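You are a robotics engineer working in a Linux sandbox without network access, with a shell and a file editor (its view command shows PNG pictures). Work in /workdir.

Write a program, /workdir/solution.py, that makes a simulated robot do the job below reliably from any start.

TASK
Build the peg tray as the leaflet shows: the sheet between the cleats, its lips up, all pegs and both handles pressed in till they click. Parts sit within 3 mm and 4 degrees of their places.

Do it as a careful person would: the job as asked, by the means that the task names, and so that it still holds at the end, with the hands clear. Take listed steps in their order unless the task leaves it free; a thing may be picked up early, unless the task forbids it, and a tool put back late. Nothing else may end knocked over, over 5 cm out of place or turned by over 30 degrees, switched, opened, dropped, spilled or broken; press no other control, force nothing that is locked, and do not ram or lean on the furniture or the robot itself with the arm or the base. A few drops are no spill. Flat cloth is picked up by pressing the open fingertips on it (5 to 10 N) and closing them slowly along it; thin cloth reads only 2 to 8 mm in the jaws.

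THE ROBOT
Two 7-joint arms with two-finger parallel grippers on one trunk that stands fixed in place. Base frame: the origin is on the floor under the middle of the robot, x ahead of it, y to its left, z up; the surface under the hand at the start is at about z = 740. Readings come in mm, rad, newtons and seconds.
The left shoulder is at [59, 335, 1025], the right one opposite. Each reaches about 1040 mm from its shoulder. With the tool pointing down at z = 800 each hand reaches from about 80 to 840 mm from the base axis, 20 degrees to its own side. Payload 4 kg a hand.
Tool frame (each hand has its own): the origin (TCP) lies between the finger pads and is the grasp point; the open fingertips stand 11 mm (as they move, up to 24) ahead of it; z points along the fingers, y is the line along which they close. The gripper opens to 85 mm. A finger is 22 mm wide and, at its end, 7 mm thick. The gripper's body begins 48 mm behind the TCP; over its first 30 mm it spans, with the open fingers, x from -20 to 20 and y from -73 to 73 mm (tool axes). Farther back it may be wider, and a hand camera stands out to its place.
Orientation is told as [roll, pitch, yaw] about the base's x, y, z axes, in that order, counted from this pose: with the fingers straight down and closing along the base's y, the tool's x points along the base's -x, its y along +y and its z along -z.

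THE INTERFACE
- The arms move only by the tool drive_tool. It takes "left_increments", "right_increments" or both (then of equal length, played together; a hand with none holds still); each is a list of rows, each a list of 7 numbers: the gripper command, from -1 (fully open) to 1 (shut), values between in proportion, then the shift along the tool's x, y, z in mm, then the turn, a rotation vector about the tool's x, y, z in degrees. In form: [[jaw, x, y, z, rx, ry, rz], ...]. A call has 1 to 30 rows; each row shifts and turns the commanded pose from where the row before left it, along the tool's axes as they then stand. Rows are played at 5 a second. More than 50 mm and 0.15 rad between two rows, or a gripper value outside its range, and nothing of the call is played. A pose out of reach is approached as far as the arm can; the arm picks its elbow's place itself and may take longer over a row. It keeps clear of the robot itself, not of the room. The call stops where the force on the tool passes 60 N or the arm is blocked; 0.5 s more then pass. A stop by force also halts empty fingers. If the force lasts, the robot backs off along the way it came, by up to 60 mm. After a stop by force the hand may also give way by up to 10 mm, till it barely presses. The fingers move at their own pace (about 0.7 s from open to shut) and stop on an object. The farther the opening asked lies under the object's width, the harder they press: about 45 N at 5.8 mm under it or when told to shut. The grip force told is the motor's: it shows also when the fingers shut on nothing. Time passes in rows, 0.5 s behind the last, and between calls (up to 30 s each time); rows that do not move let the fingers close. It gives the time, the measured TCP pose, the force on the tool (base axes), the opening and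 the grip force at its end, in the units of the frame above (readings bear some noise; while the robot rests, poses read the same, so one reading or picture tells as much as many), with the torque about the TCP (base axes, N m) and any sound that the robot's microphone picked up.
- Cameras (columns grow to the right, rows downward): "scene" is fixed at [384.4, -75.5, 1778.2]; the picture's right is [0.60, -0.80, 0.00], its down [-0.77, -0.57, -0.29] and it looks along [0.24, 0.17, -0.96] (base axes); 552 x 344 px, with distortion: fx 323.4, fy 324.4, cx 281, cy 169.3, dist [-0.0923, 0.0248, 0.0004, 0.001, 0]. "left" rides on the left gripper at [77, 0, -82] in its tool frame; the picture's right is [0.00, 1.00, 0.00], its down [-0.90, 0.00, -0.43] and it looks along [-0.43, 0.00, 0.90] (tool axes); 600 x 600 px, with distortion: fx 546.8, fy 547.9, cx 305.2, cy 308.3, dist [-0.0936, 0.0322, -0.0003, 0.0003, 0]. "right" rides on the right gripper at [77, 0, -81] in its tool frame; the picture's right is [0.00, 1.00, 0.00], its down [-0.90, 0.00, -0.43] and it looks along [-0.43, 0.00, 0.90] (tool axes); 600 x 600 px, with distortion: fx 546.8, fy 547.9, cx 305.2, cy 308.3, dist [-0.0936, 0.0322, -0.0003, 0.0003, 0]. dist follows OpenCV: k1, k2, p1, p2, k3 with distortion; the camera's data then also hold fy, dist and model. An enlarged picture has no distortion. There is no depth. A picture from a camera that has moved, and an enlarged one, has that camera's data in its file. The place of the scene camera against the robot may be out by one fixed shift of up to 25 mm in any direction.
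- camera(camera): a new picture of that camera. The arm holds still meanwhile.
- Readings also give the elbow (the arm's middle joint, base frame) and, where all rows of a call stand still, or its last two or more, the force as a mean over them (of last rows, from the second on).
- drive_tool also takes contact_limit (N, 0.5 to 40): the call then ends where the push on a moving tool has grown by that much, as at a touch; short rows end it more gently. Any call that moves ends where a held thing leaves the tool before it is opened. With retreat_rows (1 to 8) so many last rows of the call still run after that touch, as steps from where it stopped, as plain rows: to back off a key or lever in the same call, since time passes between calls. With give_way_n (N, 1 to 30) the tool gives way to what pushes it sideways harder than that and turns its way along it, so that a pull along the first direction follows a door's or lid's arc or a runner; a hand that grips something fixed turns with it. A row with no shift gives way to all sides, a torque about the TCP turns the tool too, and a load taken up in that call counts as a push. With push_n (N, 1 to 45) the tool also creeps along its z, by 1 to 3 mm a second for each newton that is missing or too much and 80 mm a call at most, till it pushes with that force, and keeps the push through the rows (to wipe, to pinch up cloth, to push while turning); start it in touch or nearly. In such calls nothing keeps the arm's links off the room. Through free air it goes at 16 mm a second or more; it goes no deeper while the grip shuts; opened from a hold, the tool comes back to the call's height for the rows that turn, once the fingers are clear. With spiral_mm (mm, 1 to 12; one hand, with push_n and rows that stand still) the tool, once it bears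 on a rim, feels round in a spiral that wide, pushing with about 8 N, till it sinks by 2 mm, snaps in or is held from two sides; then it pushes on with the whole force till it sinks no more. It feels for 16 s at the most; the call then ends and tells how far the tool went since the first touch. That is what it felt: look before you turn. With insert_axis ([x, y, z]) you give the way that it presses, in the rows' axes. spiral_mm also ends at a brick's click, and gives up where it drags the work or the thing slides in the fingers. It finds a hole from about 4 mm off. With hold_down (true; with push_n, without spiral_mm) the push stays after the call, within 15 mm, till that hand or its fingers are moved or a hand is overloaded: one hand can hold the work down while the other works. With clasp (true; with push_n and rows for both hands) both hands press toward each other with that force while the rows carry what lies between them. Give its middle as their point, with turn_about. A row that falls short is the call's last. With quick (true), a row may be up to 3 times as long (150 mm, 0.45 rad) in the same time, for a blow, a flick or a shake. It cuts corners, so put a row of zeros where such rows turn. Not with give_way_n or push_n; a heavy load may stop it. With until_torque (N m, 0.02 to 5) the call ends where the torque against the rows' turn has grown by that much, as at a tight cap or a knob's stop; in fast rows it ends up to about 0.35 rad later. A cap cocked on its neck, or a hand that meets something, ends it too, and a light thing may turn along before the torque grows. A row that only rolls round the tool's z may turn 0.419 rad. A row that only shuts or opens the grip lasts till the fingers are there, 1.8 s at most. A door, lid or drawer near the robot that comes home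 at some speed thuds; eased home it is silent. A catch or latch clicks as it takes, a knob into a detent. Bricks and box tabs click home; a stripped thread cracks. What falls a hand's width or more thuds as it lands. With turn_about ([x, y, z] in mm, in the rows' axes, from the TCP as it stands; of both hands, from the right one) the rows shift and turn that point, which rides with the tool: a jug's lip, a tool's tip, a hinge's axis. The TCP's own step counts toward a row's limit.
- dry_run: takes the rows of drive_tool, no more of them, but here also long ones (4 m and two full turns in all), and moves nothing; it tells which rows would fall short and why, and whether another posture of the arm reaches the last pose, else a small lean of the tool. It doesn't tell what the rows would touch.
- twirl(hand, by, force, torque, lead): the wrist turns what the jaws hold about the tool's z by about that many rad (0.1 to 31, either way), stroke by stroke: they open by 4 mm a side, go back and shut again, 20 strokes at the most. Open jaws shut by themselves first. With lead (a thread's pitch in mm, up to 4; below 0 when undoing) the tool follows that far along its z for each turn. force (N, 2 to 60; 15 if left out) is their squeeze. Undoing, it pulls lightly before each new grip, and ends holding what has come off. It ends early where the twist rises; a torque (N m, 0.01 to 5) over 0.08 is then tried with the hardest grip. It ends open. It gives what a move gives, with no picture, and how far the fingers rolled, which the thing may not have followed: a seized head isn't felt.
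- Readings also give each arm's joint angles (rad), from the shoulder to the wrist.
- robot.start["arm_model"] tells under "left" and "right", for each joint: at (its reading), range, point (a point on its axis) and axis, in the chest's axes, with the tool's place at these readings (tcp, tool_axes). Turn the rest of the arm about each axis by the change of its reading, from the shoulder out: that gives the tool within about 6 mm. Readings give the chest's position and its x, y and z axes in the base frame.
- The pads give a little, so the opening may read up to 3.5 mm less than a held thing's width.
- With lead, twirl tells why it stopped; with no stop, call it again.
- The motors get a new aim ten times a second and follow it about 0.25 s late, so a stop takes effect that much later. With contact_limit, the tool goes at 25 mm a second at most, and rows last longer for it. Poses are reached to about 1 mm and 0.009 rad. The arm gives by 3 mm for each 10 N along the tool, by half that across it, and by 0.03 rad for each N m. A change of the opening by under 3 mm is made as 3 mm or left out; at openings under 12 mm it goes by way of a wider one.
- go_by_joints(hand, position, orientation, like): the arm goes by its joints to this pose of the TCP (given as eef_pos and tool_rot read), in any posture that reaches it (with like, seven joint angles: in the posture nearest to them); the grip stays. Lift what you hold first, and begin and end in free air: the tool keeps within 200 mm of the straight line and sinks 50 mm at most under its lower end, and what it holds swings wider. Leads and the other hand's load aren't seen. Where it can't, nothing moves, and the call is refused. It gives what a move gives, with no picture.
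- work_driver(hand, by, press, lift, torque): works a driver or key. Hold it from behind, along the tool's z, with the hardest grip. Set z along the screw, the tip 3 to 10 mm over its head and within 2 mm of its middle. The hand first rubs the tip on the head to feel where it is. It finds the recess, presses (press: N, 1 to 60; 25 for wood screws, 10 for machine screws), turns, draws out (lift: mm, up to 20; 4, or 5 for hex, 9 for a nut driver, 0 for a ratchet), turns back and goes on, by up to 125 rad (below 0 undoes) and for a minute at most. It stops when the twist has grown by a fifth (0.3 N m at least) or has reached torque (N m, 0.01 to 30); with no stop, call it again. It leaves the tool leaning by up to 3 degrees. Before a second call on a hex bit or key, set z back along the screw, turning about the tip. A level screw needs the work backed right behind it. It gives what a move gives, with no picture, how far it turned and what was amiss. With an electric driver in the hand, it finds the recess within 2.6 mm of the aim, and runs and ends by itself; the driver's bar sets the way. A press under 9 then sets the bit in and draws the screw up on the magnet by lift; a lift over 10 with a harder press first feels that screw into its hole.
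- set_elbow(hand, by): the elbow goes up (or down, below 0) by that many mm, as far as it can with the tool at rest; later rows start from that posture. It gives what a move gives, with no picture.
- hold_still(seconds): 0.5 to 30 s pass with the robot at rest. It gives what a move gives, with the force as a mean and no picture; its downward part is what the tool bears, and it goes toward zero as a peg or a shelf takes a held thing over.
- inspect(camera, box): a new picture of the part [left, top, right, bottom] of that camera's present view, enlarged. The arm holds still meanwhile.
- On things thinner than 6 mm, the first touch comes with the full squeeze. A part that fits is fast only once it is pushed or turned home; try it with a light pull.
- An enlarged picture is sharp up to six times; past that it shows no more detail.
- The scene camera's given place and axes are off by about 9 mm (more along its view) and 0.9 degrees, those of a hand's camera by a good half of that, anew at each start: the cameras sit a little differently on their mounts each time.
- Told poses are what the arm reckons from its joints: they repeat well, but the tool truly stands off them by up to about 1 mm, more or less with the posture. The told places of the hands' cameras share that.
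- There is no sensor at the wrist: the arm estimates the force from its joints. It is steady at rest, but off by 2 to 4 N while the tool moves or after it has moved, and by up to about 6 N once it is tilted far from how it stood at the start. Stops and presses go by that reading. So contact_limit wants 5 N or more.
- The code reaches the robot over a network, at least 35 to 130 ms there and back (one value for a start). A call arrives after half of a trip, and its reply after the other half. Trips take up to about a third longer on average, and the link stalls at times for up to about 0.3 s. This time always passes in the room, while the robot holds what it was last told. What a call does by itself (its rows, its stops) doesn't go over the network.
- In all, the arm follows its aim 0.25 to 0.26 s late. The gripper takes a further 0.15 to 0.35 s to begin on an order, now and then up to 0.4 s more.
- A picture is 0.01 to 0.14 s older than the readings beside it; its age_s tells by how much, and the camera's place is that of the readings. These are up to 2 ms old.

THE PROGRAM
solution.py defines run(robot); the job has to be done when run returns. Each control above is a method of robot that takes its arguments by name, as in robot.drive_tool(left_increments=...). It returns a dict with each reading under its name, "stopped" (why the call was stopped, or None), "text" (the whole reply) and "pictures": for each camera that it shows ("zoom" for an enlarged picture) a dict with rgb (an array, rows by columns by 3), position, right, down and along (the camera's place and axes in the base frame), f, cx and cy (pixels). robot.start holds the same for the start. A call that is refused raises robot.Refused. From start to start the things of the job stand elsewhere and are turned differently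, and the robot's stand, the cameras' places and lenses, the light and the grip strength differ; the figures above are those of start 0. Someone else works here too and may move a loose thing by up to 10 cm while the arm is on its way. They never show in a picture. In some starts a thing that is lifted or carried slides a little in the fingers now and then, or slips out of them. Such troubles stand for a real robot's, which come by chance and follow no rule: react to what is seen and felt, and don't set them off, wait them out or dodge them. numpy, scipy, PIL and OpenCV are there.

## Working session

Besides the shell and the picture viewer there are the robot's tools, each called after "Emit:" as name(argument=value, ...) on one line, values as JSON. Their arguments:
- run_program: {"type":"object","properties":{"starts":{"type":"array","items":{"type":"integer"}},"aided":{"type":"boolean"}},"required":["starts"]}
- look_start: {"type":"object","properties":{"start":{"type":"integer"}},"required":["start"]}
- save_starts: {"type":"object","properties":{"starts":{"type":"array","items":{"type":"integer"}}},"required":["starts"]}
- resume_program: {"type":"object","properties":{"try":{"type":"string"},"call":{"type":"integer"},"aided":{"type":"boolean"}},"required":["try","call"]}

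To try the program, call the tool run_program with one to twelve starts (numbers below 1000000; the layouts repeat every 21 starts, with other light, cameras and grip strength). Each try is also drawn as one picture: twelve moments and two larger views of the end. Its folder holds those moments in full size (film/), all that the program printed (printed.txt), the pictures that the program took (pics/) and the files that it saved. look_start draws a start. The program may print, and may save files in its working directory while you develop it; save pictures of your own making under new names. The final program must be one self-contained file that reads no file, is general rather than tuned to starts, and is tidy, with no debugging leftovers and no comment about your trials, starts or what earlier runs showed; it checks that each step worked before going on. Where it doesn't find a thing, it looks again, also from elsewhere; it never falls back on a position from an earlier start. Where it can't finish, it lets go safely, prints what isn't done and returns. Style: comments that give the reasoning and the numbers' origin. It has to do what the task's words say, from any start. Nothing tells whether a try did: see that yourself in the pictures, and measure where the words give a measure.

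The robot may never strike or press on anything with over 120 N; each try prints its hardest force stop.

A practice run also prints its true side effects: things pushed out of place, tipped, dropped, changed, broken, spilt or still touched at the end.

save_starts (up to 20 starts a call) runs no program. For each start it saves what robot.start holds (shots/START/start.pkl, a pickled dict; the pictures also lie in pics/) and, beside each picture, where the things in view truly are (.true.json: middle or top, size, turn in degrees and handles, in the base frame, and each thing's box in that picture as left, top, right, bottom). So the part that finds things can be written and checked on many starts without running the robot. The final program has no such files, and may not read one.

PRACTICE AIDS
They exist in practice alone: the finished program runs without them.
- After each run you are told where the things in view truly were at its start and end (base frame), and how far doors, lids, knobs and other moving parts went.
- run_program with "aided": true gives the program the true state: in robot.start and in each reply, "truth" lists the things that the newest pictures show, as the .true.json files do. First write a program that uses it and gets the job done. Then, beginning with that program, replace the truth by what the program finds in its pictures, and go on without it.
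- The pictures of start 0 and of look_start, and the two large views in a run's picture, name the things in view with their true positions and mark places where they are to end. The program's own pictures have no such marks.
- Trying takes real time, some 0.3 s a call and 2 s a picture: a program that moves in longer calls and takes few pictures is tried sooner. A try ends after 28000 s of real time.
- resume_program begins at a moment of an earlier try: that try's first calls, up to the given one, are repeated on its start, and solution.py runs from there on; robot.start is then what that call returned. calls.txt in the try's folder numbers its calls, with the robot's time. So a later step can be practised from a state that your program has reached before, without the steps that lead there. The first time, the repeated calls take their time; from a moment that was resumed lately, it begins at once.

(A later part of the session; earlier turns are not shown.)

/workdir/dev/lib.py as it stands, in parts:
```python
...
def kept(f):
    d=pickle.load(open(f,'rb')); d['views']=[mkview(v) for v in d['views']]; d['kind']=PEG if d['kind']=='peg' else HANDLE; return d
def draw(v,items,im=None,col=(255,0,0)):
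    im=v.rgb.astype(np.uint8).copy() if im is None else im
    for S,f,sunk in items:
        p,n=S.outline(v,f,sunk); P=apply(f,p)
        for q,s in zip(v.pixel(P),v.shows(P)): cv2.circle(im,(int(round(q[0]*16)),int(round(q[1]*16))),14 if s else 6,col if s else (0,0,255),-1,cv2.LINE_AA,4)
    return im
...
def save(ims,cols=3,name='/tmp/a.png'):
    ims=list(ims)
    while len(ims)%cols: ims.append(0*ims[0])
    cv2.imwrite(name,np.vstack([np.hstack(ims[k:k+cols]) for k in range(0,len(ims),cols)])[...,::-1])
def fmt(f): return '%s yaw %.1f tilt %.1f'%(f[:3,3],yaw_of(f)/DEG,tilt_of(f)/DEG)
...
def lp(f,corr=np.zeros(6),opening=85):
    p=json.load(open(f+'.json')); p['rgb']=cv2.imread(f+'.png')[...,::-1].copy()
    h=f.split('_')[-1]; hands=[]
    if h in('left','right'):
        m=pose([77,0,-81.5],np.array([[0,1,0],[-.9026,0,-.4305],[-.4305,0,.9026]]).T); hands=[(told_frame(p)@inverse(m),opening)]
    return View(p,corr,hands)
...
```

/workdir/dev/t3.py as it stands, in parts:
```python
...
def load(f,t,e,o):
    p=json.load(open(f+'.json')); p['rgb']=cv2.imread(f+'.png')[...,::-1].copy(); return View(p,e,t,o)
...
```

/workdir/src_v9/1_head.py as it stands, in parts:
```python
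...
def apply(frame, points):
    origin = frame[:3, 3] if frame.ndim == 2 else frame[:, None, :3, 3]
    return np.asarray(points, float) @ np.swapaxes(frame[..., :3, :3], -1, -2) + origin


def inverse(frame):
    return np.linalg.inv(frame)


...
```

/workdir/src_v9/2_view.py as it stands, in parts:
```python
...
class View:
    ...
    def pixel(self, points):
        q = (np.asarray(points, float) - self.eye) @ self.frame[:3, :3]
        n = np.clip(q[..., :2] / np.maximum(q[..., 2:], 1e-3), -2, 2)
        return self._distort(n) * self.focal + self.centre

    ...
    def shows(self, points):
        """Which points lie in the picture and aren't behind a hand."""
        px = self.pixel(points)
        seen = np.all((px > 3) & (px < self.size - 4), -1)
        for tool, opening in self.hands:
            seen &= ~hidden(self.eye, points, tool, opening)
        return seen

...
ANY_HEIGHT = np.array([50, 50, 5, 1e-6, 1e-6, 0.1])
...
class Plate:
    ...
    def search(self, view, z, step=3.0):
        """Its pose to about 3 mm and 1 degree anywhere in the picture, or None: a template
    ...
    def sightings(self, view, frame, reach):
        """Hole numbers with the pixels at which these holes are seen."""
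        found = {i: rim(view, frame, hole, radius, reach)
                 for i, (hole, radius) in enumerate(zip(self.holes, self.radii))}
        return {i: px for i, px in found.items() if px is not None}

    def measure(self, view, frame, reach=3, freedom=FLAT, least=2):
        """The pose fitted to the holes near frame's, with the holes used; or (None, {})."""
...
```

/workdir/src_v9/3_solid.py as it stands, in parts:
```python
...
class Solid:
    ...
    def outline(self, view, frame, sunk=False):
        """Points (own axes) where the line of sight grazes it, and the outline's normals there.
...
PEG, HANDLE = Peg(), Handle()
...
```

```bash
cd /workdir; grep -n "PART 7" -A60 runs/054_start105/log.txt | cut -c1-330
```

```text
60:PART 7 303 523.90
61-plan left stop 0 cost 1.21 true True hold <[ 3.2 -1.  53.9] y1.0 t18.9> pick <[736.9 -64.6 809.9] y-179.3 t18.9> put <[733.  335.  809.9] y160.4 t18.9> goal tilt 0.00
62-refit <[739.3 -65.2 756. ] y180.0 t0.0> 0.71
63-grasped 9.40 38.70 [ 0.5 -0.5  0.6]
64-lifts [ 2  2  2  2  3  9 15 21 21 21 21 21 20 14 11 17 17 17 17 16 16 16 17 17 17 16 16 10  4]
65-   view right heading 65 <[650.3 193.6 907.8] y89.2 t26.4> [-2.059, -1.248, -1.705, 0.824, -1.408, 1.262, -1.829] 572.70
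66-REFUSED it found no way there; nothing moved
67-REFUSED it found no way there; nothing moved
68-REFUSED it found no way there; nothing moved
69-REFUSED it found no way there; nothing moved
70-REFUSED it found no way there; nothing moved
71-REFUSED it found no way there; nothing moved
72-REFUSED it found no way there; nothing moved
73-REFUSED it found no way there; nothing moved
74-REFUSED it found no way there; nothing moved
75-   ORBIT right -35.00 <[585.2 266.4 907.3] y52.1 t26.8>
76-watched 2 mark 0.62 in seat <[-0.6  0.1 25.3] y0.2 t1.1> slid <[0.1 0.1 0. ] y0.2 t0.9> 
77-   #7 true-found [ 1.62  0.14 -0.25] tilt 1 1.08 
78-pressed True 10.8/1,-0,0 8.2/1,-0,1 5.4/1,-1,0 2.0/2,-1,1 1.5/1,-1,4 1.4/-1,-1,8 1.3/-1,-1,12 1.2/-3,-1,16 0.1/-1,-1,17* at <[-0.6 -0.5  0.1] y0.1 t0.5>
79-PART 8 358 624.80
80-plan right stop 0 cost 0.57 true True hold <[-1.1  0.  54.4] y-180.0 t6.0> pick <[ 738.1 -135.6  810.4] y179.9 t6.0> put <[624.5  38.6 810.4] y159.5 t6.0> goal tilt 0.00
81-refit <[ 739.6 -135.7  756. ] y0.1 t0.0> 0.63
82-grasped 9.40 38.20 [ 0.8 -1.2 -2.3]
83-lifts [2 2 2 1 0 0 0 0 0 0 0 0 0 0 0 0]
84-   view left heading -108 <[675.1 190.1 911.3] y-107.8 t20.5> [0.14, 0.948, 0.234, 0.853, -0.532, 1.487, -1.169] 665.60
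85-REFUSED it found no way there; nothing moved
86-REFUSED it found no way there; nothing moved
87-REFUSED it found no way there; nothing moved
88-REFUSED it found no way there; nothing moved
89-   view left heading 52 <[497.7 -78.7 898.7] y103.3 t38.5> [0.84, 0.775, -0.394, 1.503, 1.107, 1.112, -0.414] 673.60
90-watched 2 mark 0.65 in seat <[-0.3 -0.2 24.4] y0.5 t1.1> slid <[-0.3 -0.2 -0.4] y0.2 t1.0> 
91-   #8 true-found [-0.41 -0.43 -0.42] tilt 1 1.09 
92-pressed True 11.2/1,-1,-2 7.6/2,0,-2 4.7/0,-1,-2 1.3/1,-0,-2 1.2/0,-1,2 1.1/-1,-2,6 1.1/-0,-2,9 0.8/-0,-2,12 -0.2/-1,-2,15* at <[ 0.2  0.8 -0.2] y0.1 t0.8>
93-DONE True 706.80 {'go_by_joints': [32, 110.9], 'drive_tool': [315, 619.0], 'camera': [30, 43.2], 'dry_run': [10, 8.1], 'inspect': [18, 23.3]} 87.08
```

```bash
cd /workdir; python3 -c "
from PIL import Image
import json
fs=['355_zoom','373_zoom','409_left','411_zoom','415_zoom','417_zoom']
W=Image.new('RGB',(1500,1000))
for i,f in enumerate(fs):
    im=Image.open(f'runs/053_start105/pics/{f}.png').convert('RGB').resize((500,500)); W.paste(im,(500*(i%3),500*(i//3)))
W.save('/tmp/m.png')
print(open('runs/053_start105/pics/373_zoom.json').read())
"
```

```text
{"position": [623.0, 98.4, 959.8], "right": [-0.9309, 0.061, -0.3602], "down": [-0.1916, 0.7578, 0.6237], "along": [0.311, 0.6496, -0.6938], "f": 906.3, "cx": 380.4, "cy": 124.0, "age_s": 0.035}
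```

View /tmp/m.png

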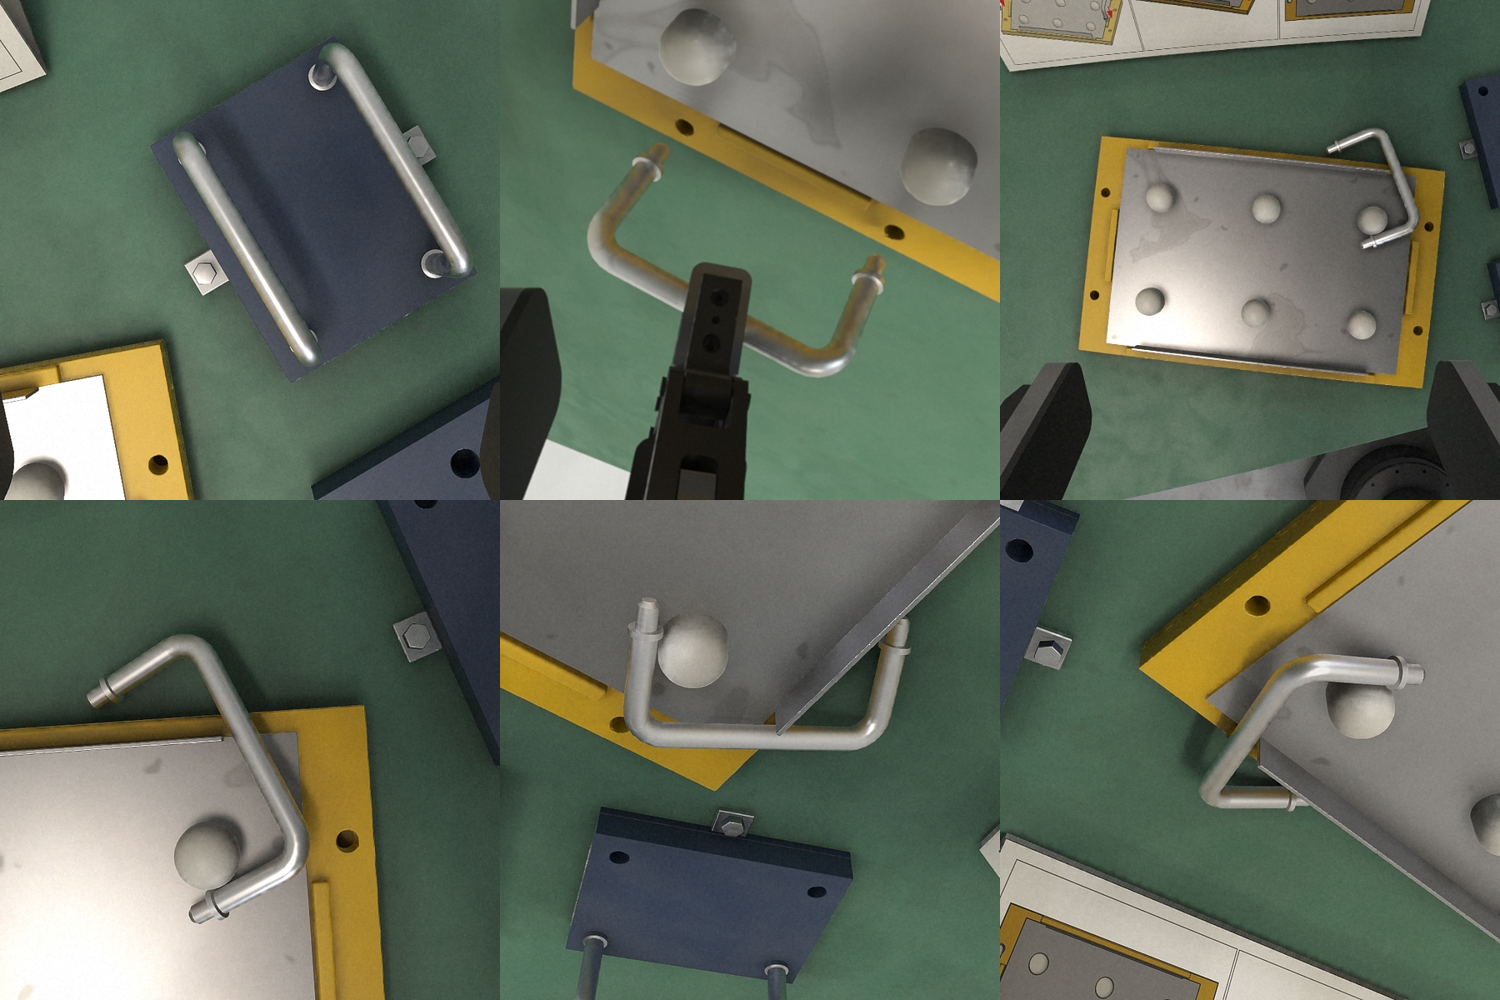

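```bash
cd /workdir; cat src/2_view.py; cat dev/lib.py dev/state.py; ls runs/054_start105
```

```text
# ---------------------------------------------------------------- pictures

def told_frame(picture):
    u, _, v = np.linalg.svd(np.c_[picture["right"], picture["down"], picture["along"]])
    return pose(picture["position"], u @ v)


def hidden(eye, points, tool, opening, margin=1.5):
    """Which points that hand hides from the eye."""
    to_tool = inverse(tool)
    eye = apply(to_tool, eye)
    way = apply(to_tool, points) - eye + 1e-9
    behind = np.zeros(way.shape[:-1], bool)
    for low, high in hand_boxes(opening):
        a, b = (low - margin - eye) / way, (high + margin - eye) / way
        enter, leave = np.minimum(a, b).max(-1), np.maximum(a, b).min(-1)
        behind |= (0 < enter) & (enter < np.minimum(leave, 1))
    return behind


class View:
    """One picture with the geometry of its camera, and the hands (tool, opening) that may be in it."""

    def __init__(self, picture, mount_error=np.zeros(6), hands=()):
        self.rgb = np.asarray(picture["rgb"], np.float32)
        self.size = np.array(self.rgb.shape[1::-1])
        self.told = told_frame(picture)
        self.frame = nudged(self.told, mount_error)
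        self.focal = np.array([picture["f"], picture.get("fy", picture["f"])])
        self.centre = np.array([picture["cx"], picture["cy"]])
        self.lens = np.asarray(picture.get("dist", np.zeros(5)), float)
        self.hands = hands
        soft = cv2.GaussianBlur(self.rgb, (0, 0), 0.7)
        # The root keeps the glints on metal from outweighing its outline.
        root = 20 * np.sqrt(soft + 4)
        self.slopes = np.concatenate([np.gradient(root, axis=1), np.gradient(root, axis=0)], -1)
        # Ratios of colours hold under any light; the 8 keeps the grain of black out.
        self.log = np.log(soft + 8)

    @property
    def eye(self):
        return self.frame[:3, 3]

    def _distort(self, n):
        x, y = n[..., 0], n[..., 1]
        r = x * x + y * y
        k1, k2, p1, p2, k3 = self.lens
        g = 1 + r * (k1 + r * (k2 + r * k3))
        return np.stack([x * g + 2 * p1 * x * y + p2 * (r + 2 * x * x),
                         y * g + p1 * (r + 2 * y * y) + 2 * p2 * x * y], -1)

    def pixel(self, points):
        q = (np.asarray(points, float) - self.eye) @ self.frame[:3, :3]
        n = np.clip(q[..., :2] / np.maximum(q[..., 2:], 1e-3), -2, 2)
        return self._distort(n) * self.focal + self.centre

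    def ray(self, pixels):
        wanted = (np.asarray(pixels, float) - self.centre) / self.focal
        n = wanted.copy()
        for _ in range(8):
            n += wanted - self._distort(n)
        return unit(np.concatenate([n, np.ones(n.shape[:-1] + (1,))], -1) @ self.frame[:3, :3].T)

    def at_height(self, pixels, z):
        d = self.ray(pixels)
        return self.eye + d * ((z - self.eye[2]) / np.minimum(d[..., 2:], -0.05))

    def scale(self, point):
        """Pixels for each mm at that point."""
        return self.focal[0] / max((point - self.eye) @ self.frame[:3, 2], 1.0)

    def shows(self, points):
        """Which points lie in the picture and aren't behind a hand."""
        px = self.pixel(points)
        seen = np.all((px > 3) & (px < self.size - 4), -1)
        for tool, opening in self.hands:
            seen &= ~hidden(self.eye, points, tool, opening)
        return seen

    @staticmethod
    def _sample(image, pixels):
        flat = np.asarray(pixels).reshape(-1, 2).T[::-1]
        out = [map_coordinates(image[..., c], flat, order=1, mode="nearest")
               for c in range(image.shape[2])]
        return np.stack(out, -1).reshape(np.shape(pixels)[:-1] + (-1,))

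    def colour(self, points):
        return self._sample(self.log, self.pixel(points))

    def edge_strength(self, pixels, normals):
        """Change of colour for each pixel across an edge, whichever side is the brighter."""
        s = self._sample(self.slopes, pixels)
        return np.linalg.norm(s[..., :3] * normals[..., :1] + s[..., 3:] * normals[..., 1:], axis=-1)

    def clear_to(self, point):
        """For each pixel, whether the sight is free as far as that point."""
        coarse = np.stack(np.meshgrid(*(np.arange(2, size, 4) for size in self.size)), -1)
        seen = self.shows(self.eye + self.ray(coarse) * np.linalg.norm(point - self.eye))
        return cv2.resize(seen.astype(np.uint8), tuple(self.size), interpolation=cv2.INTER_NEAREST) > 0

    def lines(self):
        """0 to 1 for each of eight directions and each pixel: how plain an edge lies across it."""
        across = np.array([np.linalg.norm(self.slopes[..., :3] * x + self.slopes[..., 3:] * y, axis=-1)
                           for x, y, _ in circle(16)[:8].astype(np.float32)])
        plain = np.maximum(across - np.roll(across, 4, 0), 0)
        return plain / (plain + 5)

    def judge(self, point, slack):
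        """A function that tells, from 0 to 1, how well each pixel of an outline near that point lies
        on the edge of something grey, give or take slack mm. Colour tells on the table, sharp
        lines tell on the grey sheet. Where the sight isn't clear, it says what a faint edge would."""
        clear, slack = self.clear_to(point), slack * self.scale(point)
        window = (2 * round(0.6 * slack) + 1,) * 2
        lines = np.stack([cv2.blur(cv2.dilate(line, np.ones(window)), window) for line in self.lines], -1)

        def score(pixels, normals):
            inner, on, outer = (tuple(np.clip(pixels + side * normals + 0.5, 0, self.size - 1).astype(int).T[::-1])
                                for side in (-slack, 0, slack))
            direction = np.round(np.arctan2(normals[:, 1:], normals[:, :1]) * 8 / np.pi).astype(int) % 8
            both = (parting(self.log[inner], self.log[outer]) + lines[(*on, direction)]) / 2
            return np.where(clear[inner] & clear[outer], both, 0.35).mean(0)
        return score

    def best_shift(self, pixels, normals, reach):
        """The shift that lays an outline on the picture's edges."""
        span = np.arange(-np.ceil(reach), np.ceil(reach) + 1)
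        shifts = grid(span, span)[:, :2]
        strength = self.edge_strength(pixels + shifts[:, None], normals)
        # The root lets an edge all the way round count for more than a short, hard one.
        return shifts[np.sqrt(strength).mean(1).argmax()]

    def edges(self, pixels, normals, reach):
        """The edge across each outline point, and whether there is one."""
        span = np.arange(-reach, reach + 0.01, 0.25)
        strength = self.edge_strength(pixels[:, None] + normals[:, None] * span[:, None],
                                      normals[:, None])
        peak = strength.max(1, keepdims=True)
        near = abs(span - span[strength.argmax(1)][:, None]) <= 1.25
        weight = np.maximum(strength - 0.7 * peak, 1e-9) * near
        offset = (weight * span).sum(1) / weight.sum(1)
        found = (peak[:, 0] > 4) & (abs(offset) < reach - 0.4)    # grain gives up to 3
        return pixels + normals * offset[:, None], found

    def from_above(self, z, step):
        """The picture laid out on the table's plan at height z: points, colours, what's seen."""
        corners = self.at_height(grid((0, self.size[0]), (0, self.size[1]))[:, :2], z)
        low = np.maximum(corners.min(0)[:2], [380, -600])     # a little more than the table
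        high = np.maximum(np.minimum(corners.max(0)[:2], [1150, 1000]), low + 4 * step)
        x, y = np.meshgrid(np.arange(low[0], high[0], step), np.arange(low[1], high[1], step))
        points = np.stack([x, y, 0 * x + z], -1)
        px = self.pixel(points).astype(np.float32)
        blur = max(0.4 * step * self.scale(points.mean((0, 1))), 0.3)
        colours = cv2.remap(cv2.GaussianBlur(self.log, (0, 0), min(blur, 3)), px[..., 0], px[..., 1],
                            cv2.INTER_LINEAR, borderMode=cv2.BORDER_REPLICATE)
        return points, colours, self.shows(points)


# With log colours, 2G - R - B is 0.5 on the table and 0.05 on grey; R - B is 1.3 on the board.
def is_yellow(c):
    return c[..., 0] - c[..., 2] > 0.6


def is_green(c):
    return (2 * c[..., 1] - c[..., 0] - c[..., 2] > 0.27) & ~is_yellow(c)


def is_blue(c):
    return (c[..., 2] - c[..., 0] > 0.1) & ~is_green(c)


def is_grey(c):
    return ~is_green(c) & ~is_yellow(c)


def is_metal(c):
    return is_grey(c) & ~is_blue(c)


def patch_means(image, step, span):
    """Offsets (mm) about a point of a plan picture, and a function that gives for each of
    its points the mean over a patch of these offsets."""
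    count = int(span / step)
    around = np.stack(np.meshgrid(*[np.arange(-count, count + 1) * step] * 2), -1)
    image = np.ascontiguousarray(image, np.float32)
    return around, lambda patch: cv2.filter2D(image, -1, (patch / patch.sum()).astype(np.float32))


def peaks(score, least, apart, most):
    """Flat indices of the best local peaks."""
    found = np.flatnonzero((score == maximum_filter(score, 2 * apart + 1)) & (score > least))
    return found[np.argsort(-score.flat[found])][:most]


def parting(inner, outer):
    """0 to 1: how well two colours tell of the edge of something grey."""
    change = np.linalg.norm(inner - outer, axis=-1)
    return change / (change + 0.2) * np.where(is_metal(inner), 1, 0.3)


def beside(colours, step, offset):
    """For each point of a plan picture, the colour that lies so many mm from it."""
    return cv2.warpAffine(colours, np.c_[np.eye(2), -offset[:2] / step], colours.shape[1::-1],
                          borderMode=cv2.BORDER_REPLICATE)


def spots(view, z, step=2.0):
    """Scores and poses at height z of grey spots as big as a peg's head, which is about
    as round from the side as from above."""
    points, colours, seen = view.from_above(z, step)
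    # The head's radius is 13 mm; its colours are taken 4 mm inside its edge and 3 mm outside.
    edges = np.sort([parting(beside(colours, step, 8.5 * way), beside(colours, step, 16 * way))
                     for way in circle(16)], 0)
    score = edges[2:10].mean(0) * seen * is_metal(colours)      # a spot has an edge all round, but for its stem
    return [(score.flat[k], pose(points.reshape(-1, 3)[k])) for k in peaks(score, 0.3, 8, 20)]


def bars(view, z, step=2.0, legs=True):
    """Scores and poses at height z of grey, straight bars as long and thick as a handle's.
    Lips and edges look much the same, so two legs to one side add to the score."""
    points, colours, seen = view.from_above(z, step)
    yaws, ridges, fits = steps(0, 177, 3), [], []
    for yaw in yaws:
        left, right = (beside(colours, step, side * turn(yaw * UP)[:, 1]) for side in (-8.5, 8.5))
        ridges.append(np.minimum(parting(colours, left), parting(colours, right)).astype(np.float32))

    def along(ridge, yaw, xs, ys):
        return np.mean([beside(ridge, step, at) for at in grid(xs, ys) @ turn(yaw * UP).T], 0)

    for yaw, ridge, crossing in zip(yaws, ridges, np.roll(ridges, len(yaws) // 2, 0)):
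        fits.append(along(ridge, yaw, range(-44, 45, 4), [0]))
        if legs:
            ends = [[along(crossing, yaw, [x], side * np.arange(14, 40, 5)) for x in (-LEG_X, LEG_X)]
                    for side in (-1, 1)]
            fits[-1] += 0.5 * np.min(ends, 1).max(0)
    best, score = np.argmax(fits, 0), np.max(fits, 0) * seen
    return [(score.flat[k], upright(*points.reshape(-1, 3)[k], yaws[best.flat[k]])) for k in peaks(score, 0.4, 10, 20)]


def rim(view, frame, hole, radius, reach):
    """The pixel of a hole's middle, sought within reach mm of its place in frame; or None."""
    ring = circle(40)
    middle = apply(frame, hole)
    seen = view.shows(apply(frame, hole + radius * ring))
    if seen.mean() < 0.7:
        return None
    ring = ring[seen]
    pixels = view.pixel(apply(frame, hole + radius * ring))
    along = view.pixel(apply(frame, hole + radius * ring + 0.1 * np.cross(UP, ring))) - pixels
    normals = unit(along[:, ::-1] * [1, -1])
    scale = view.scale(middle)
    shift = view.best_shift(pixels, normals, reach * scale)
    edge, found = view.edges(pixels + shift, normals, 1.5 + 0.4 * scale)
    if found.sum() < 24:    # 60 % of the ring, which a stain or a shadow seldom follows
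        return None
    # The fit gives the ring's shift, and how much wider than the model it looks.
    off, lines = ((edge - pixels) * normals).sum(1)[found], np.c_[normals, np.ones(len(ring))][found]
    fit = least_squares(lambda x: lines @ x - off, [*shift, 0], loss="cauchy", f_scale=0.3)
    if (abs(fit.fun) < 0.5 + 0.1 * scale).sum() < 24 or abs(fit.x[2]) > 0.7 + 0.4 * scale:
        return None
    return view.pixel(middle) + fit.x[:2]


# How far each of a pose's six numbers may stray in a fit: free, or held.
FLAT = np.array([50, 50, 1e-3, 1e-6, 1e-6, 0.1])
ANY_HEIGHT = np.array([50, 50, 5, 1e-6, 1e-6, 0.1])
NEARLY_FLAT = np.array([50, 50, 5, 0.013, 0.013, 1.0])
LOOSE = np.array([50, 50, 50, 1.0, 1.0, 1.0])


class Plate:
    """A flat thing that is known by the colour along its border and by its holes."""

    def __init__(self, holes, radii, half=None, border=None, own_colour=None):
        self.holes, self.radii = np.array(holes, float), np.array(radii)
        self.half, self.border, self.own_colour = half, border, own_colour

    def search(self, view, z, step=3.0):
        """Its pose to about 3 mm and 1 degree anywhere in the picture, or None: a template
        asks for its own colour just inside the outline and for another just outside."""
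        points, colours, seen = view.from_above(z, step)
        # Unseen places don't vote; the margin keeps the picture's edge from being mirrored.
        votes = np.pad(np.where(self.own_colour(colours), 1, -1) * seen, 70)
        around, mean = patch_means(votes, step, np.hypot(*self.half) + 26)
        best = (0.45, None)     # 1 is a full match, half of the outline in sight gives 0.5
        for yaw in steps(0, 178, 2):
            out = abs(around @ turn(yaw * UP)[:2, :2]) - self.half
            inside = (out.max(-1) < 0) & (out > -self.border).any(-1)
            outside = (out.max(-1) > 0) & (out.max(-1) < 18)
            match = (mean(inside) - mean(outside))[70:-70, 70:-70] / 2
            if match.max() > best[0]:
                best = (match.max(), upright(*points.reshape(-1, 3)[match.argmax()], yaw))
        return best[1]

    def sightings(self, view, frame, reach):
        """Hole numbers with the pixels at which these holes are seen."""
        found = {i: rim(view, frame, hole, radius, reach)
                 for i, (hole, radius) in enumerate(zip(self.holes, self.radii))}
        return {i: px for i, px in found.items() if px is not None}

    def measure(self, view, frame, reach=3, freedom=FLAT, least=2):
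        """The pose fitted to the holes near frame's, with the holes used; or (None, {})."""
        seen = self.sightings(view, frame, reach)
        while len(seen) >= least:
            holes, pixels = self.holes[list(seen)], np.array(list(seen.values()))
            fit = least_squares(
                lambda x: np.r_[(view.pixel(apply(nudged(frame, x * freedom), holes)) - pixels).ravel(), x],
                np.zeros(6), method="lm")
            fitted = nudged(frame, fit.x * freedom)
            miss = np.hypot(*fit.fun[:-6].reshape(-1, 2).T) / view.scale(fitted[:3, 3])
            # A hole that misses by more than 1 % of the holes' span, and a share of the reach, is a false one.
            if miss.max() < 0.15 * reach + 0.01 * np.ptp(holes, axis=0).max():
                return fitted, seen
            del seen[list(seen)[miss.argmax()]]
        return None, {}


# The sheet leaves 28 mm at the board's ends bare, and 10 along its sides.
BOARD = Plate(np.r_[PEG_HOLES, HANDLE_HOLES], [PEG_HOLE_R] * 6 + [HANDLE_HOLE_R] * 4,
              BOARD_HALF, np.array([24, 8]), is_yellow)
SHEET = Plate(PEG_HOLES, [SHEET_HOLE_R] * 6, SHEET_HALF, np.array([30, 30]), is_grey)
BOARD_ENDS = Plate(HANDLE_HOLES, [HANDLE_HOLE_R] * 4)
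import pickle,json,time,sys,glob,os
for _f in sorted(glob.glob('/workdir/src/[1-8]*.py')): exec(compile(open(_f).read(),_f,'exec'))
np.set_printoptions(precision=2,suppress=True,linewidth=200)
def dbg(*a): print(*[fmt(x) if isinstance(x,np.ndarray) and x.shape==(4,4) else x for x in a])
def tool(s,h): return pose(s[h+'_eef_pos'],Rotation.from_euler('xyz',s[h+'_tool_rot']).as_matrix()@POINTING_DOWN)
def mkview(d):
    f=d['frame']; v=View(dict(rgb=d['rgb'],position=f[:3,3],right=f[:3,0],down=f[:3,1],along=f[:3,2],f=d['focal'][0],fy=d['focal'][1],cx=d['centre'][0],cy=d['centre'][1],dist=d['lens']),hands=d['hands']); return v
def kept(f):
    d=pickle.load(open(f,'rb')); d['views']=[mkview(v) for v in d['views']]; d['kind']=PEG if d['kind']=='peg' else HANDLE; return d
def draw(v,items,im=None,col=(255,0,0)):
    im=v.rgb.astype(np.uint8).copy() if im is None else im
    for S,f,sunk in items:
        p,n=S.outline(v,f,sunk); P=apply(f,p)
        for q,s in zip(v.pixel(P),v.shows(P)): cv2.circle(im,(int(round(q[0]*16)),int(round(q[1]*16))),14 if s else 6,col if s else (0,0,255),-1,cv2.LINE_AA,4)
    return im
def dots(v,P,im=None,col=(0,255,0)):
    im=v.rgb.astype(np.uint8).copy() if im is None else im
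    for q in v.pixel(P): cv2.circle(im,(int(round(q[0]*16)),int(round(q[1]*16))),12,col,-1,cv2.LINE_AA,4)
    return im
def save(ims,cols=3,name='/tmp/a.png'):
    ims=list(ims)
    while len(ims)%cols: ims.append(0*ims[0])
    cv2.imwrite(name,np.vstack([np.hstack(ims[k:k+cols]) for k in range(0,len(ims),cols)])[...,::-1])
def fmt(f): return '%s yaw %.1f tilt %.1f'%(f[:3,3],yaw_of(f)/DEG,tilt_of(f)/DEG)
def run_dir(n): return sorted(glob.glob('/workdir/runs/%03d_*'%n if isinstance(n,int) else '/workdir/runs/%03d_start%d'%n))[0]
def pics(n,h=''): return sorted(f[:-4] for f in glob.glob(run_dir(n)+'/pics/*%s*.png'%h))
def lp(f,corr=np.zeros(6),opening=85):
    p=json.load(open(f+'.json')); p['rgb']=cv2.imread(f+'.png')[...,::-1].copy()
    h=f.split('_')[-1]; hands=[]
    if h in('left','right'):
        m=pose([77,0,-81.5],np.array([[0,1,0],[-.9026,0,-.4305],[-.4305,0,.9026]]).T); hands=[(told_frame(p)@inverse(m),opening)]
    return View(p,corr,hands)
def sheetpics(fs,cols=4,size=400):
    ims=[]
    for f in fs:
        im=cv2.resize(cv2.imread(f+'.png')[...,::-1],(size,size),interpolation=cv2.INTER_AREA).copy(); cv2.putText(im,os.path.basename(f),(5,20),0,.6,(255,0,255),2); ims.append(im)
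    save(ims,cols)

def tilt_of(frame): return np.arccos(np.clip(frame[2, 2], -1, 1))
import sys,pickle,numpy as np
# prints a resume() helper with the state of a run baked in
st=pickle.load(open(sys.argv[1]+'/state.pkl','rb'))
print("STATE=",[np.asarray(s).tolist() for s in st])
print('''
def resume(robot):
    board,lm,rm,le,re=[np.array(s) for s in STATE[:5]]
    r=robot.hold_still(seconds=0.5)
    r['pictures']={n:robot.camera(camera=n)['pictures'][n] for n in ('left','right')}
    robot.start=r
    c=Cell(robot); c.board=board
    c.left.mount_error,c.right.mount_error=le,re
    c.left.aim_checks=c.right.aim_checks=1
    return c
''')
calls.txt
film
film.png
log.txt
own01.pkl
own02.pkl
own03.pkl
own04.pkl
own05.pkl
own06.pkl
pics
printed.txt
solution.py
state.pkl
watch07.pkl
watch08.pkl
```

```bash
cd /workdir; cat src/1_head.py; grep -h "SHORT" runs/0[3-5]*/log.txt | cut -c1-520 | head -20
```

```text
"""Builds the peg tray in the leaflet's order: sheet, six pegs, two handles.

Holes and cleats leave under 1 mm of play, so both hand cameras are first calibrated
on the board's holes. Things are then found by fitting their known shapes to the pictures.
While one hand holds a thing, the other can watch it, so a slide in the jaws is seen.
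The sheet counts as laid once it is measured between the cleats, a peg or a handle once
it has clicked. What has been dropped is sought, stood up again and mounted.

Lengths are in mm, angles in rad, poses are 4 x 4 matrices in the base frame.
A part's own origin lies where it meets the face that it sits on, z up; the
long side of board, sheet and handle is x.
"""
import contextlib
import functools
import itertools

import cv2
import numpy as np
from scipy.ndimage import binary_closing, binary_dilation, binary_opening
from scipy.ndimage import map_coordinates, maximum_filter, minimum_filter
from scipy.optimize import least_squares
from scipy.spatial.transform import Rotation

DEG = np.pi / 180
UP = np.array([0.0, 0.0, 1.0])

# The table's height is from the task. The things' sizes are as the hand cameras and the fingertips measure them.
TABLE_Z = 740.0
BOARD_Z = TABLE_Z + 16.0
PEG_STAND_Z, HANDLE_STAND_Z, LUG_Z = TABLE_Z + 18.0, TABLE_Z + 16.0, TABLE_Z + 8.0
CLEAR_Z = TABLE_Z + 130.0      # with the TCP here, the fingertips pass 40 mm over the handles
INLAND_X = 660.0               # 190 mm from the table's front edge
BOARD_HALF = np.array([168.0, 105.0])
BOARD_CORNERS = np.array([[x, y, 0.0] for x in (-168, 168) for y in (-105, 105)])
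SHEET_HALF = np.array([140.0, 95.0])
SHEET_THICK = 2.0
LIP_Y = SHEET_HALF[1] - SHEET_THICK / 2
PEG_HOLES = np.array([[x, y, 0.0] for x in (-100, 0, 100) for y in (-49, 49)])
HANDLE_HOLES = np.array([[x, y, 0.0] for x in (-157, 157) for y in (-50, 50)])
PEG_HOLE_R, HANDLE_HOLE_R, SHEET_HOLE_R = 6.4, 4.3, 7.0
HEAD_R, HEAD_SIDE, HEAD_TOP, STEM_R, STEM_LONG = 12.9, 10.5, 20.0, 6.0, 13.0
BAR_R, BAR_Z, LEG_X, BEND_R, COLLAR_R, PIN_R, PIN_LONG = 4.9, 44.0, 50.0, 10.0, 6.5, 4.0, 11.0

# The robot: shoulders from the task, link lengths from its arm model.
SHOULDER = {"left": np.array([59.0, 335.0, 1025.0]), "right": np.array([59.0, -335.0, 1025.0])}
UPPER_ARM, FOREARM = 420.8, 314.5
WRIST_BACK = 309.4      # from the TCP back to the wrist's bend
ARM_REACH = 712.0       # shoulder to wrist; 735 is dead straight and can't be steered
ARM_FOLD = 275.0        # the elbow's joint ends at 243
# Joint angles of either arm with the elbow up and outward, and every joint far from its ends.
# The same pose with the shoulder half a turn round would leave joint 1 no room to reach across.
AT_EASE = [-0.25, 0.5, -0.9, 1.45, 0.0, 0.7, 0.0]
FINGERTIP = 23.5        # ahead of the TCP at openings under 40 mm
JAW_ROOM = 4.5          # between each finger and a part that it is to take
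POINTING_DOWN = np.diag([-1.0, 1.0, -1.0])
CAMERA_LEAN = 25.5 * DEG    # between the fingers and the hand camera's line of sight


class Setback(Exception):
    """A step didn't work; it may work when it is begun again."""
    tries = 1


class Impasse(Setback):
    """Nothing was moved, so another try is much less likely to help; it counts as several."""
    tries = 5


def wrap(angle):
    return (angle + np.pi) % (2 * np.pi) - np.pi


def unit(v):
    return v / np.maximum(np.linalg.norm(v, axis=-1, keepdims=True), 1e-9)


def turn(vector):
    return Rotation.from_rotvec(vector).as_matrix()


def pose(position=(0, 0, 0), axes=np.eye(3)):
    """One pose, or a stack of them; so too in shifted, nudged and apply."""
    out = np.zeros(np.broadcast_shapes(np.shape(position)[:-1], np.shape(axes)[:-2]) + (4, 4))
    out[..., :3, :3], out[..., :3, 3], out[..., 3, 3] = axes, position, 1
    return out


def turned(axis, angles):
    """Poses that are turned by these angles about x (0), y (1) or z (2)."""
    return pose(axes=turn(np.multiply.outer(angles, np.eye(3)[axis])))


def chained(*stacks):
    """Every product of one pose from each stack."""
    out = np.eye(4)[None]
    for stack in stacks:
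        out = (out[:, None] @ np.reshape(stack, (-1, 4, 4))).reshape(-1, 4, 4)
    return out


def upright(x, y, z, yaw=0.0):
    return pose((x, y, z), turn(yaw * UP))


def yaw_of(frame):
    """The turn about the vertical that is left when the tilt is taken out."""
    return np.arctan2(frame[..., 1, 0] - frame[..., 0, 1], frame[..., 0, 0] + frame[..., 1, 1])


def heading_of(way):
    return np.arctan2(way[..., 1], way[..., 0])


def apply(frame, points):
    origin = frame[:3, 3] if frame.ndim == 2 else frame[:, None, :3, 3]
    return np.asarray(points, float) @ np.swapaxes(frame[..., :3, :3], -1, -2) + origin


def inverse(frame):
    return np.linalg.inv(frame)


def shifted(frame, by):
    return pose(frame[..., :3, 3] + by, frame[..., :3, :3])


def nudged(frame, six):
    """The frame, moved along and turned about its own axes."""
    six = np.asarray(six, float)
    return frame @ pose(six[..., :3], turn(six[..., 3:]))


def swung(frame, pivot, six):
    """The frame, moved along and turned about the axes of the pose pivot."""
    return nudged(pivot, six) @ inverse(pivot) @ frame


def gap(a, b):
    """Distance and angle between two poses."""
    return (np.linalg.norm(a[:3, 3] - b[:3, 3]),
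            Rotation.from_matrix(a[:3, :3].T @ b[:3, :3]).magnitude())


def circle(count):
    a = np.linspace(0, 2 * np.pi, count, endpoint=False)
    return np.stack([np.cos(a), np.sin(a), 0 * a], -1)


def steps(first, last, step):
    """Angles that are given in degrees, the last one included."""
    return np.arange(first, last + step / 2, step) * DEG


def grid(xs, ys, z=0.0):
    return np.array([[x, y, z] for x in xs for y in ys], float)


def hand_boxes(opening):
    """Low and high corners (tool axes) of boxes that hold the hand: two for each finger, then
    the links, the body, the wrist and the camera. From the task and the other hand's pictures."""
    half = opening / 2
    # The fingers swing on 57 mm links, so their tips draw back as they open.
    tip = FINGERTIP - 57 + np.sqrt(57 ** 2 - (half - 5) ** 2)
    finger = np.array([[[-11, half, tip - 38], [11, half + 7, tip]],
                       [[-8, half, tip - 45], [8, half + 13, tip - 6]]])
    links = min(half + 42, 75)
    return np.concatenate([finger, np.sort(finger * [1, -1, 1], 1),
                           [[[-18, -links, -48], [18, links, tip - 42]], [[-20, -73, -78], [20, 73, -48]],
                            [[-45, -45, -200], [45, 45, -78]], [[20, -25, -125], [105, 25, -65]]]])


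   SHORT l 734.80 <[521.8 275.9 816.7] y-96.5 t48.3> aim-err [0. 0. 0.] F [-0.5, 0.8, -0.3] o 18.50 ['left hand out of reach, approached as far as the arm can: row 2 (row 2: joint 4 at its end (1 is at the shoulder); short by 13.0 mm and 0.0 rad)']
   SHORT r 645.60 <[ 659.5 -338.4  789.6] y146.0 t16.9> aim-err [0. 0. 0.] F [0.6, -0.1, 1.6] o 25.20 ['right hand out of reach, approached as far as the arm can: row 11 (row 11: joint 7 at its end (1 is at the shoulder); short by 5.0 mm and 0.052 rad)']
   SHORT l 450.10 <[706.1   9.2 947.5] y153.5 t25.6> aim-err [0. 0. 0.] F [2.5, 1.0, 0.1] o 85.30 ['left hand out of reach, approached as far as the arm can: row 7 (row 7: joint 1 at its end (1 is at the shoulder); short by 9.0 mm and 0.0 rad)']
   SHORT l 558.40 <[706.7  12.4 947.9] y153.3 t25.4> aim-err [0. 0. 0.] F [0.6, 2.2, 1.4] o 85.30 ['left hand out of reach, approached as far as the arm can: row 7 (row 7: joint 1 at its end (1 is at the shoulder); short by 12.0 mm and 0.017 rad)']
   SHORT l 664.00 <[707.8  11.9 950.9] y153.5 t25.6> aim-err [0. 0. 0.] F [0.7, 2.7, 0.2] o 85.30 ['left hand out of reach, approached as far as the arm can: row 7 (row 7: joint 1 at its end (1 is at the shoulder); short by 13.0 mm and 0.017 rad)']
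   SHORT l 768.60 <[708.   11.4 950.5] y153.6 t25.6> aim-err [0. 0. 0.] F [0.1, 2.7, 0.2] o 85.30 ['left hand out of reach, approached as far as the arm can: row 7 (row 7: joint 1 at its end (1 is at the shoulder); short by 12.0 mm and 0.017 rad)']
   SHORT l 875.30 <[705.8   9.7 949.2] y153.2 t25.5> aim-err [0. 0. 0.] F [1.0, 1.9, 0.3] o 85.30 ['left hand out of reach, approached as far as the arm can: row 7 (row 7: joint 1 at its end (1 is at the shoulder); short by 11.0 mm and 0.017 rad)']
   SHORT l 975.40 <[707.4  11.4 949. ] y153.6 t25.6> aim-err [0. 0. 0.] F [0.9, 3.5, -1.1] o 85.30 ['left hand out of reach, approached as far as the arm can: row 7 (row 7: joint 1 at its end (1 is at the shoulder); short by 11.0 mm and 0.017 rad)']
   SHORT l 1077.90 <[707.3  12.9 950.1] y153.7 t25.1> aim-err [0. 0. 0.] F [-0.8, 2.1, 1.5] o 85.30 ['left hand out of reach, approached as far as the arm can: row 7 (row 7: joint 1 at its end (1 is at the shoulder); short by 13.0 mm and 0.017 rad)']
   SHORT l 1182.80 <[708.5  12.  949.5] y153.7 t25.6> aim-err [0. 0. 0.] F [-0.4, 2.3, -0.5] o 85.30 ['left hand out of reach, approached as far as the arm can: row 7 (row 7: joint 1 at its end (1 is at the shoulder); short by 12.0 mm and 0.017 rad)']
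   SHORT l 1284.90 <[706.5  10.9 951. ] y153.7 t25.6> aim-err [0. 0. 0.] F [-0.9, 3.0, 1.1] o 85.30 ['left hand out of reach, approached as far as the arm can: row 7 (row 7: joint 1 at its end (1 is at the shoulder); short by 11.0 mm and 0.017 rad)']
   SHORT l 1397.70 <[707.6  11.1 948.7] y153.5 t25.6> aim-err [0. 0. 0.] F [-1.3, 2.5, 0.4] o 85.30 ['left hand out of reach, approached as far as the arm can: row 7 (row 7: joint 1 at its end (1 is at the shoulder); short by 12.0 mm and 0.017 rad)']
   SHORT l 1503.80 <[707.6  11.5 950.2] y153.6 t25.6> aim-err [0. 0. 0.] F [0.3, 1.3, 0.0] o 85.30 ['left hand out of reach, approached as far as the arm can: row 7 (row 7: joint 1 at its end (1 is at the shoulder); short by 12.0 mm and 0.017 rad)']
   SHORT l 1618.40 <[706.8  12.2 949.8] y153.8 t25.3> aim-err [0. 0. 0.] F [0.1, 1.2, 0.6] o 85.30 ['left hand out of reach, approached as far as the arm can: row 7 (row 7: joint 1 at its end (1 is at the shoulder); short by 12.0 mm and 0.017 rad)']
   SHORT l 1720.00 <[706.3  10.3 949.7] y153.5 t25.4> aim-err [0. 0. 0.] F [0.2, 2.3, 2.0] o 85.30 ['left hand out of reach, approached as far as the arm can: row 7 (row 7: joint 1 at its end (1 is at the shoulder); short by 11.0 mm and 0.017 rad)']
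   SHORT l 1817.30 <[707.3  12.1 949.8] y153.7 t25.6> aim-err [0. 0. 0.] F [-0.3, 1.3, 1.4] o 85.30 ['left hand out of reach, approached as far as the arm can: row 7 (row 7: joint 1 at its end (1 is at the shoulder); short by 13.0 mm and 0.017 rad)']
```

```bash
cd /workdir; export OMP_NUM_THREADS=1; cat > /tmp/t.py <<'E'
exec(open('/workdir/dev/lib.py').read())
board,lm,rm,le,re=pickle.load(open('runs/054_start105/state.pkl','rb'))
d=kept('runs/054_start105/watch07.pkl')
print(fmt(board), fmt(d['seat']), fmt(d['tool']))
v=lp('runs/053_start105/pics/373_zoom',re)
print(v.frame[:3,3], d['views'][0].frame[:3,3], v.focal, d['views'][0].focal, v.centre, d['views'][0].centre)
v.hands=d['views'][0].hands
for vv in (v,d['views'][0]):
    seat=d['seat']
    print(HANDLE.holes.sightings(vv,seat,8), vv.pixel(apply(seat,HANDLE.holes.holes)))
    m=HANDLE.holes.measure(vv,seat,8,ANY_HEIGHT,1)
    print(m[1], None if m[0] is None else fmt(m[0]))
    held=d['frame']
    print(vv.shows(apply(held,HANDLE.outline(vv,held)[0])).mean())
    for spread in (HANDLE.slide,2.5*HANDLE.slide):
        f,mark=HANDLE.search([vv],[held],held[:3,:3],spread); print(fmt(inverse(held)@f),mark)
save([draw(vv,[(HANDLE,d['frame'],False)]) for vv in (v,d['views'][0])],2)
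E
python3 /tmp/t.py
```

```text
[681.54 187.26 756.  ] yaw 69.6 tilt 0.0 [734.91 332.52 756.  ] yaw 159.5 tilt 0.0 [733.6 334.1 835. ] yaw 122.2 tilt 161.5
[630.35 100.26 953.96] [630.43  99.86 954.82] [906.3 906.3] [906.3 906.3] [380.4 124. ] [380.4 124.8]
{0: array([221.03, 152.7 ]), 1: array([472.74, 278.75])} [[221.05 152.84]
 [473.08 279.89]]
{0: array([221.03, 152.7 ]), 1: array([472.74, 278.75])} [735.28 332.87 755.43] yaw 159.8 tilt 0.0
0.8426229508196721
[-2.01 -1.51 -0.56] yaw -0.7 tilt 0.1 0.6585167744525784
[-2.02 -1.65 -0.64] yaw -0.9 tilt 0.1 0.6554878740414705
{0: array([220.08, 153.58]), 1: array([471.85, 279.58])} [[220.07 153.57]
 [471.86 279.58]]
{0: array([220.08, 153.58]), 1: array([471.85, 279.58])} [734.92 332.54 755.99] yaw 159.5 tilt 0.0
0.8398692810457516
[ 0.04 -0.08  0.01] yaw -0.0 tilt 0.2 0.6523464482167749
[ 0.04 -0.06  0.01] yaw -0.0 tilt 0.2 0.6522846544527074
```

View /tmp/a.png

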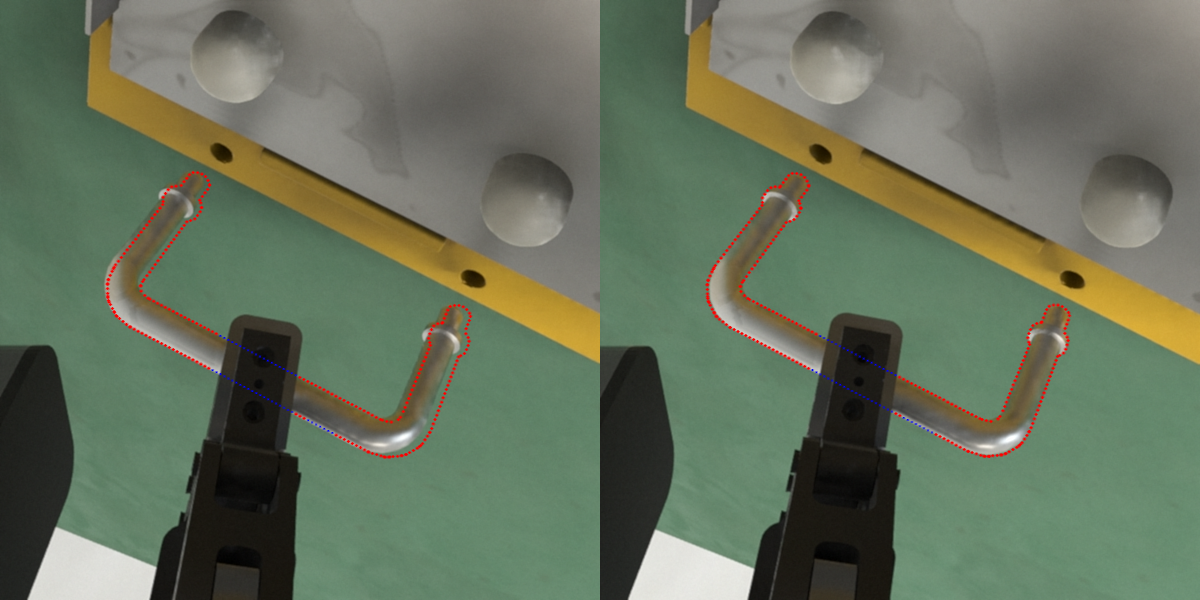

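```bash
cd /workdir; awk '$2>550 && $2<626' runs/054_start105/calls.txt | tr '\n' ';'; echo; echo; sed -n '321,343p' runs/053_start105/calls.txt | tr '\n' ';'; echo; ls runs/054_start105/pics | grep png | tr '\n' ' '; head -3 runs/053_start105/calls.txt
```

```text
318 551.3 s drive_tool;319 552.3 s drive_tool;320 553.5 s drive_tool;321 555.0 s drive_tool;322 561.7 s drive_tool;323 562.7 s drive_tool;324 563.9 s drive_tool;325 565.0 s drive_tool;326 572.7 s go_by_joints;327 572.8 s inspect;328 573.8 s dry_run;329 574.0 s dry_run;330 580.8 s drive_tool;331 586.8 s drive_tool;332 586.9 s inspect;333 602.9 s go_by_joints;334 607.0 s drive_tool;335 608.0 s drive_tool;336 608.9 s drive_tool;337 609.9 s drive_tool;338 611.1 s drive_tool;339 612.3 s drive_tool;340 613.5 s drive_tool;341 614.7 s drive_tool;342 615.9 s drive_tool;343 617.1 s drive_tool;344 618.2 s drive_tool;345 619.4 s drive_tool;346 620.7 s drive_tool;347 622.0 s drive_tool;348 623.2 s drive_tool;349 624.8 s drive_tool;

321 557.6 s drive_tool;322 558.6 s drive_tool;323 559.8 s drive_tool;324 561.4 s drive_tool;325 568.1 s drive_tool;326 569.1 s drive_tool;327 570.3 s drive_tool;328 571.2 s drive_tool;329 579.8 s go_by_joints;330 579.9 s inspect;331 580.9 s dry_run;332 581.1 s dry_run;333 587.7 s drive_tool;334 593.6 s drive_tool;335 595.2 s drive_tool;336 601.7 s drive_tool;337 608.3 s drive_tool;338 610.5 s drive_tool;339 611.7 s drive_tool;340 613.3 s drive_tool;341 617.7 s go_by_joints;342 628.3 s go_by_joints;343 636.9 s hold_still;
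000_left.png 000_right.png 000_scene.png 006_right.png 009_right.png 012_right.png 014_right.png 017_right.png 019_right.png 022_right.png 024_right.png 028_left.png 031_left.png 033_left.png 036_left.png 038_left.png 041_left.png 043_left.png 047_left.png 075_right.png 090_right.png 092_right.png 101_left.png 104_left.png 107_right.png 112_left.png 114_zoom.png 129_zoom.png 154_left.png 156_zoom.png 170_zoom.png 190_left.png 192_zoom.png 207_zoom.png 230_left.png 232_zoom.png 247_zoom.png 269_left.png 271_zoom.png 286_zoom.png 309_left.png 312_zoom.png 327_zoom.png 350_left.png 352_zoom.png 369_zoom.png 383_zoom.png 406_right.png 409_zoom.png 424_zoom.png 431_zoom.png 1 8.6 s go_by_joints
2 16.9 s go_by_joints
3 19.9 s drive_tool
```

```bash
cd /workdir; ls dev; cat > solution.py <<'E'
def run(robot):
    print(robot.start["text"])
E
```

```text
b2.py
b3.py
base.py
bench.py
corrL.npy
cov.py
cov2.py
dbg.py
e1.py
e10.py
e11.py
e12.py
e13.py
e2.py
e3.py
e4.py
e5.py
e6.py
e7.py
e8.py
e9.py
fake.py
final.py
final_v1.py
final_v2.py
geo.py
induce.py
lay.py
lib.py
m1.py
m2.py
m3.py
mk.sh
mont.py
pk2png.py
state.py
sub.py
sum.sh
t1.py
t2.py
t3.py
t4.py
t5.py
t6.py
w1.py
w2.py
w3.py
w4.py
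w5.py
w6.py
w7.py
w8.py
w9.py
```

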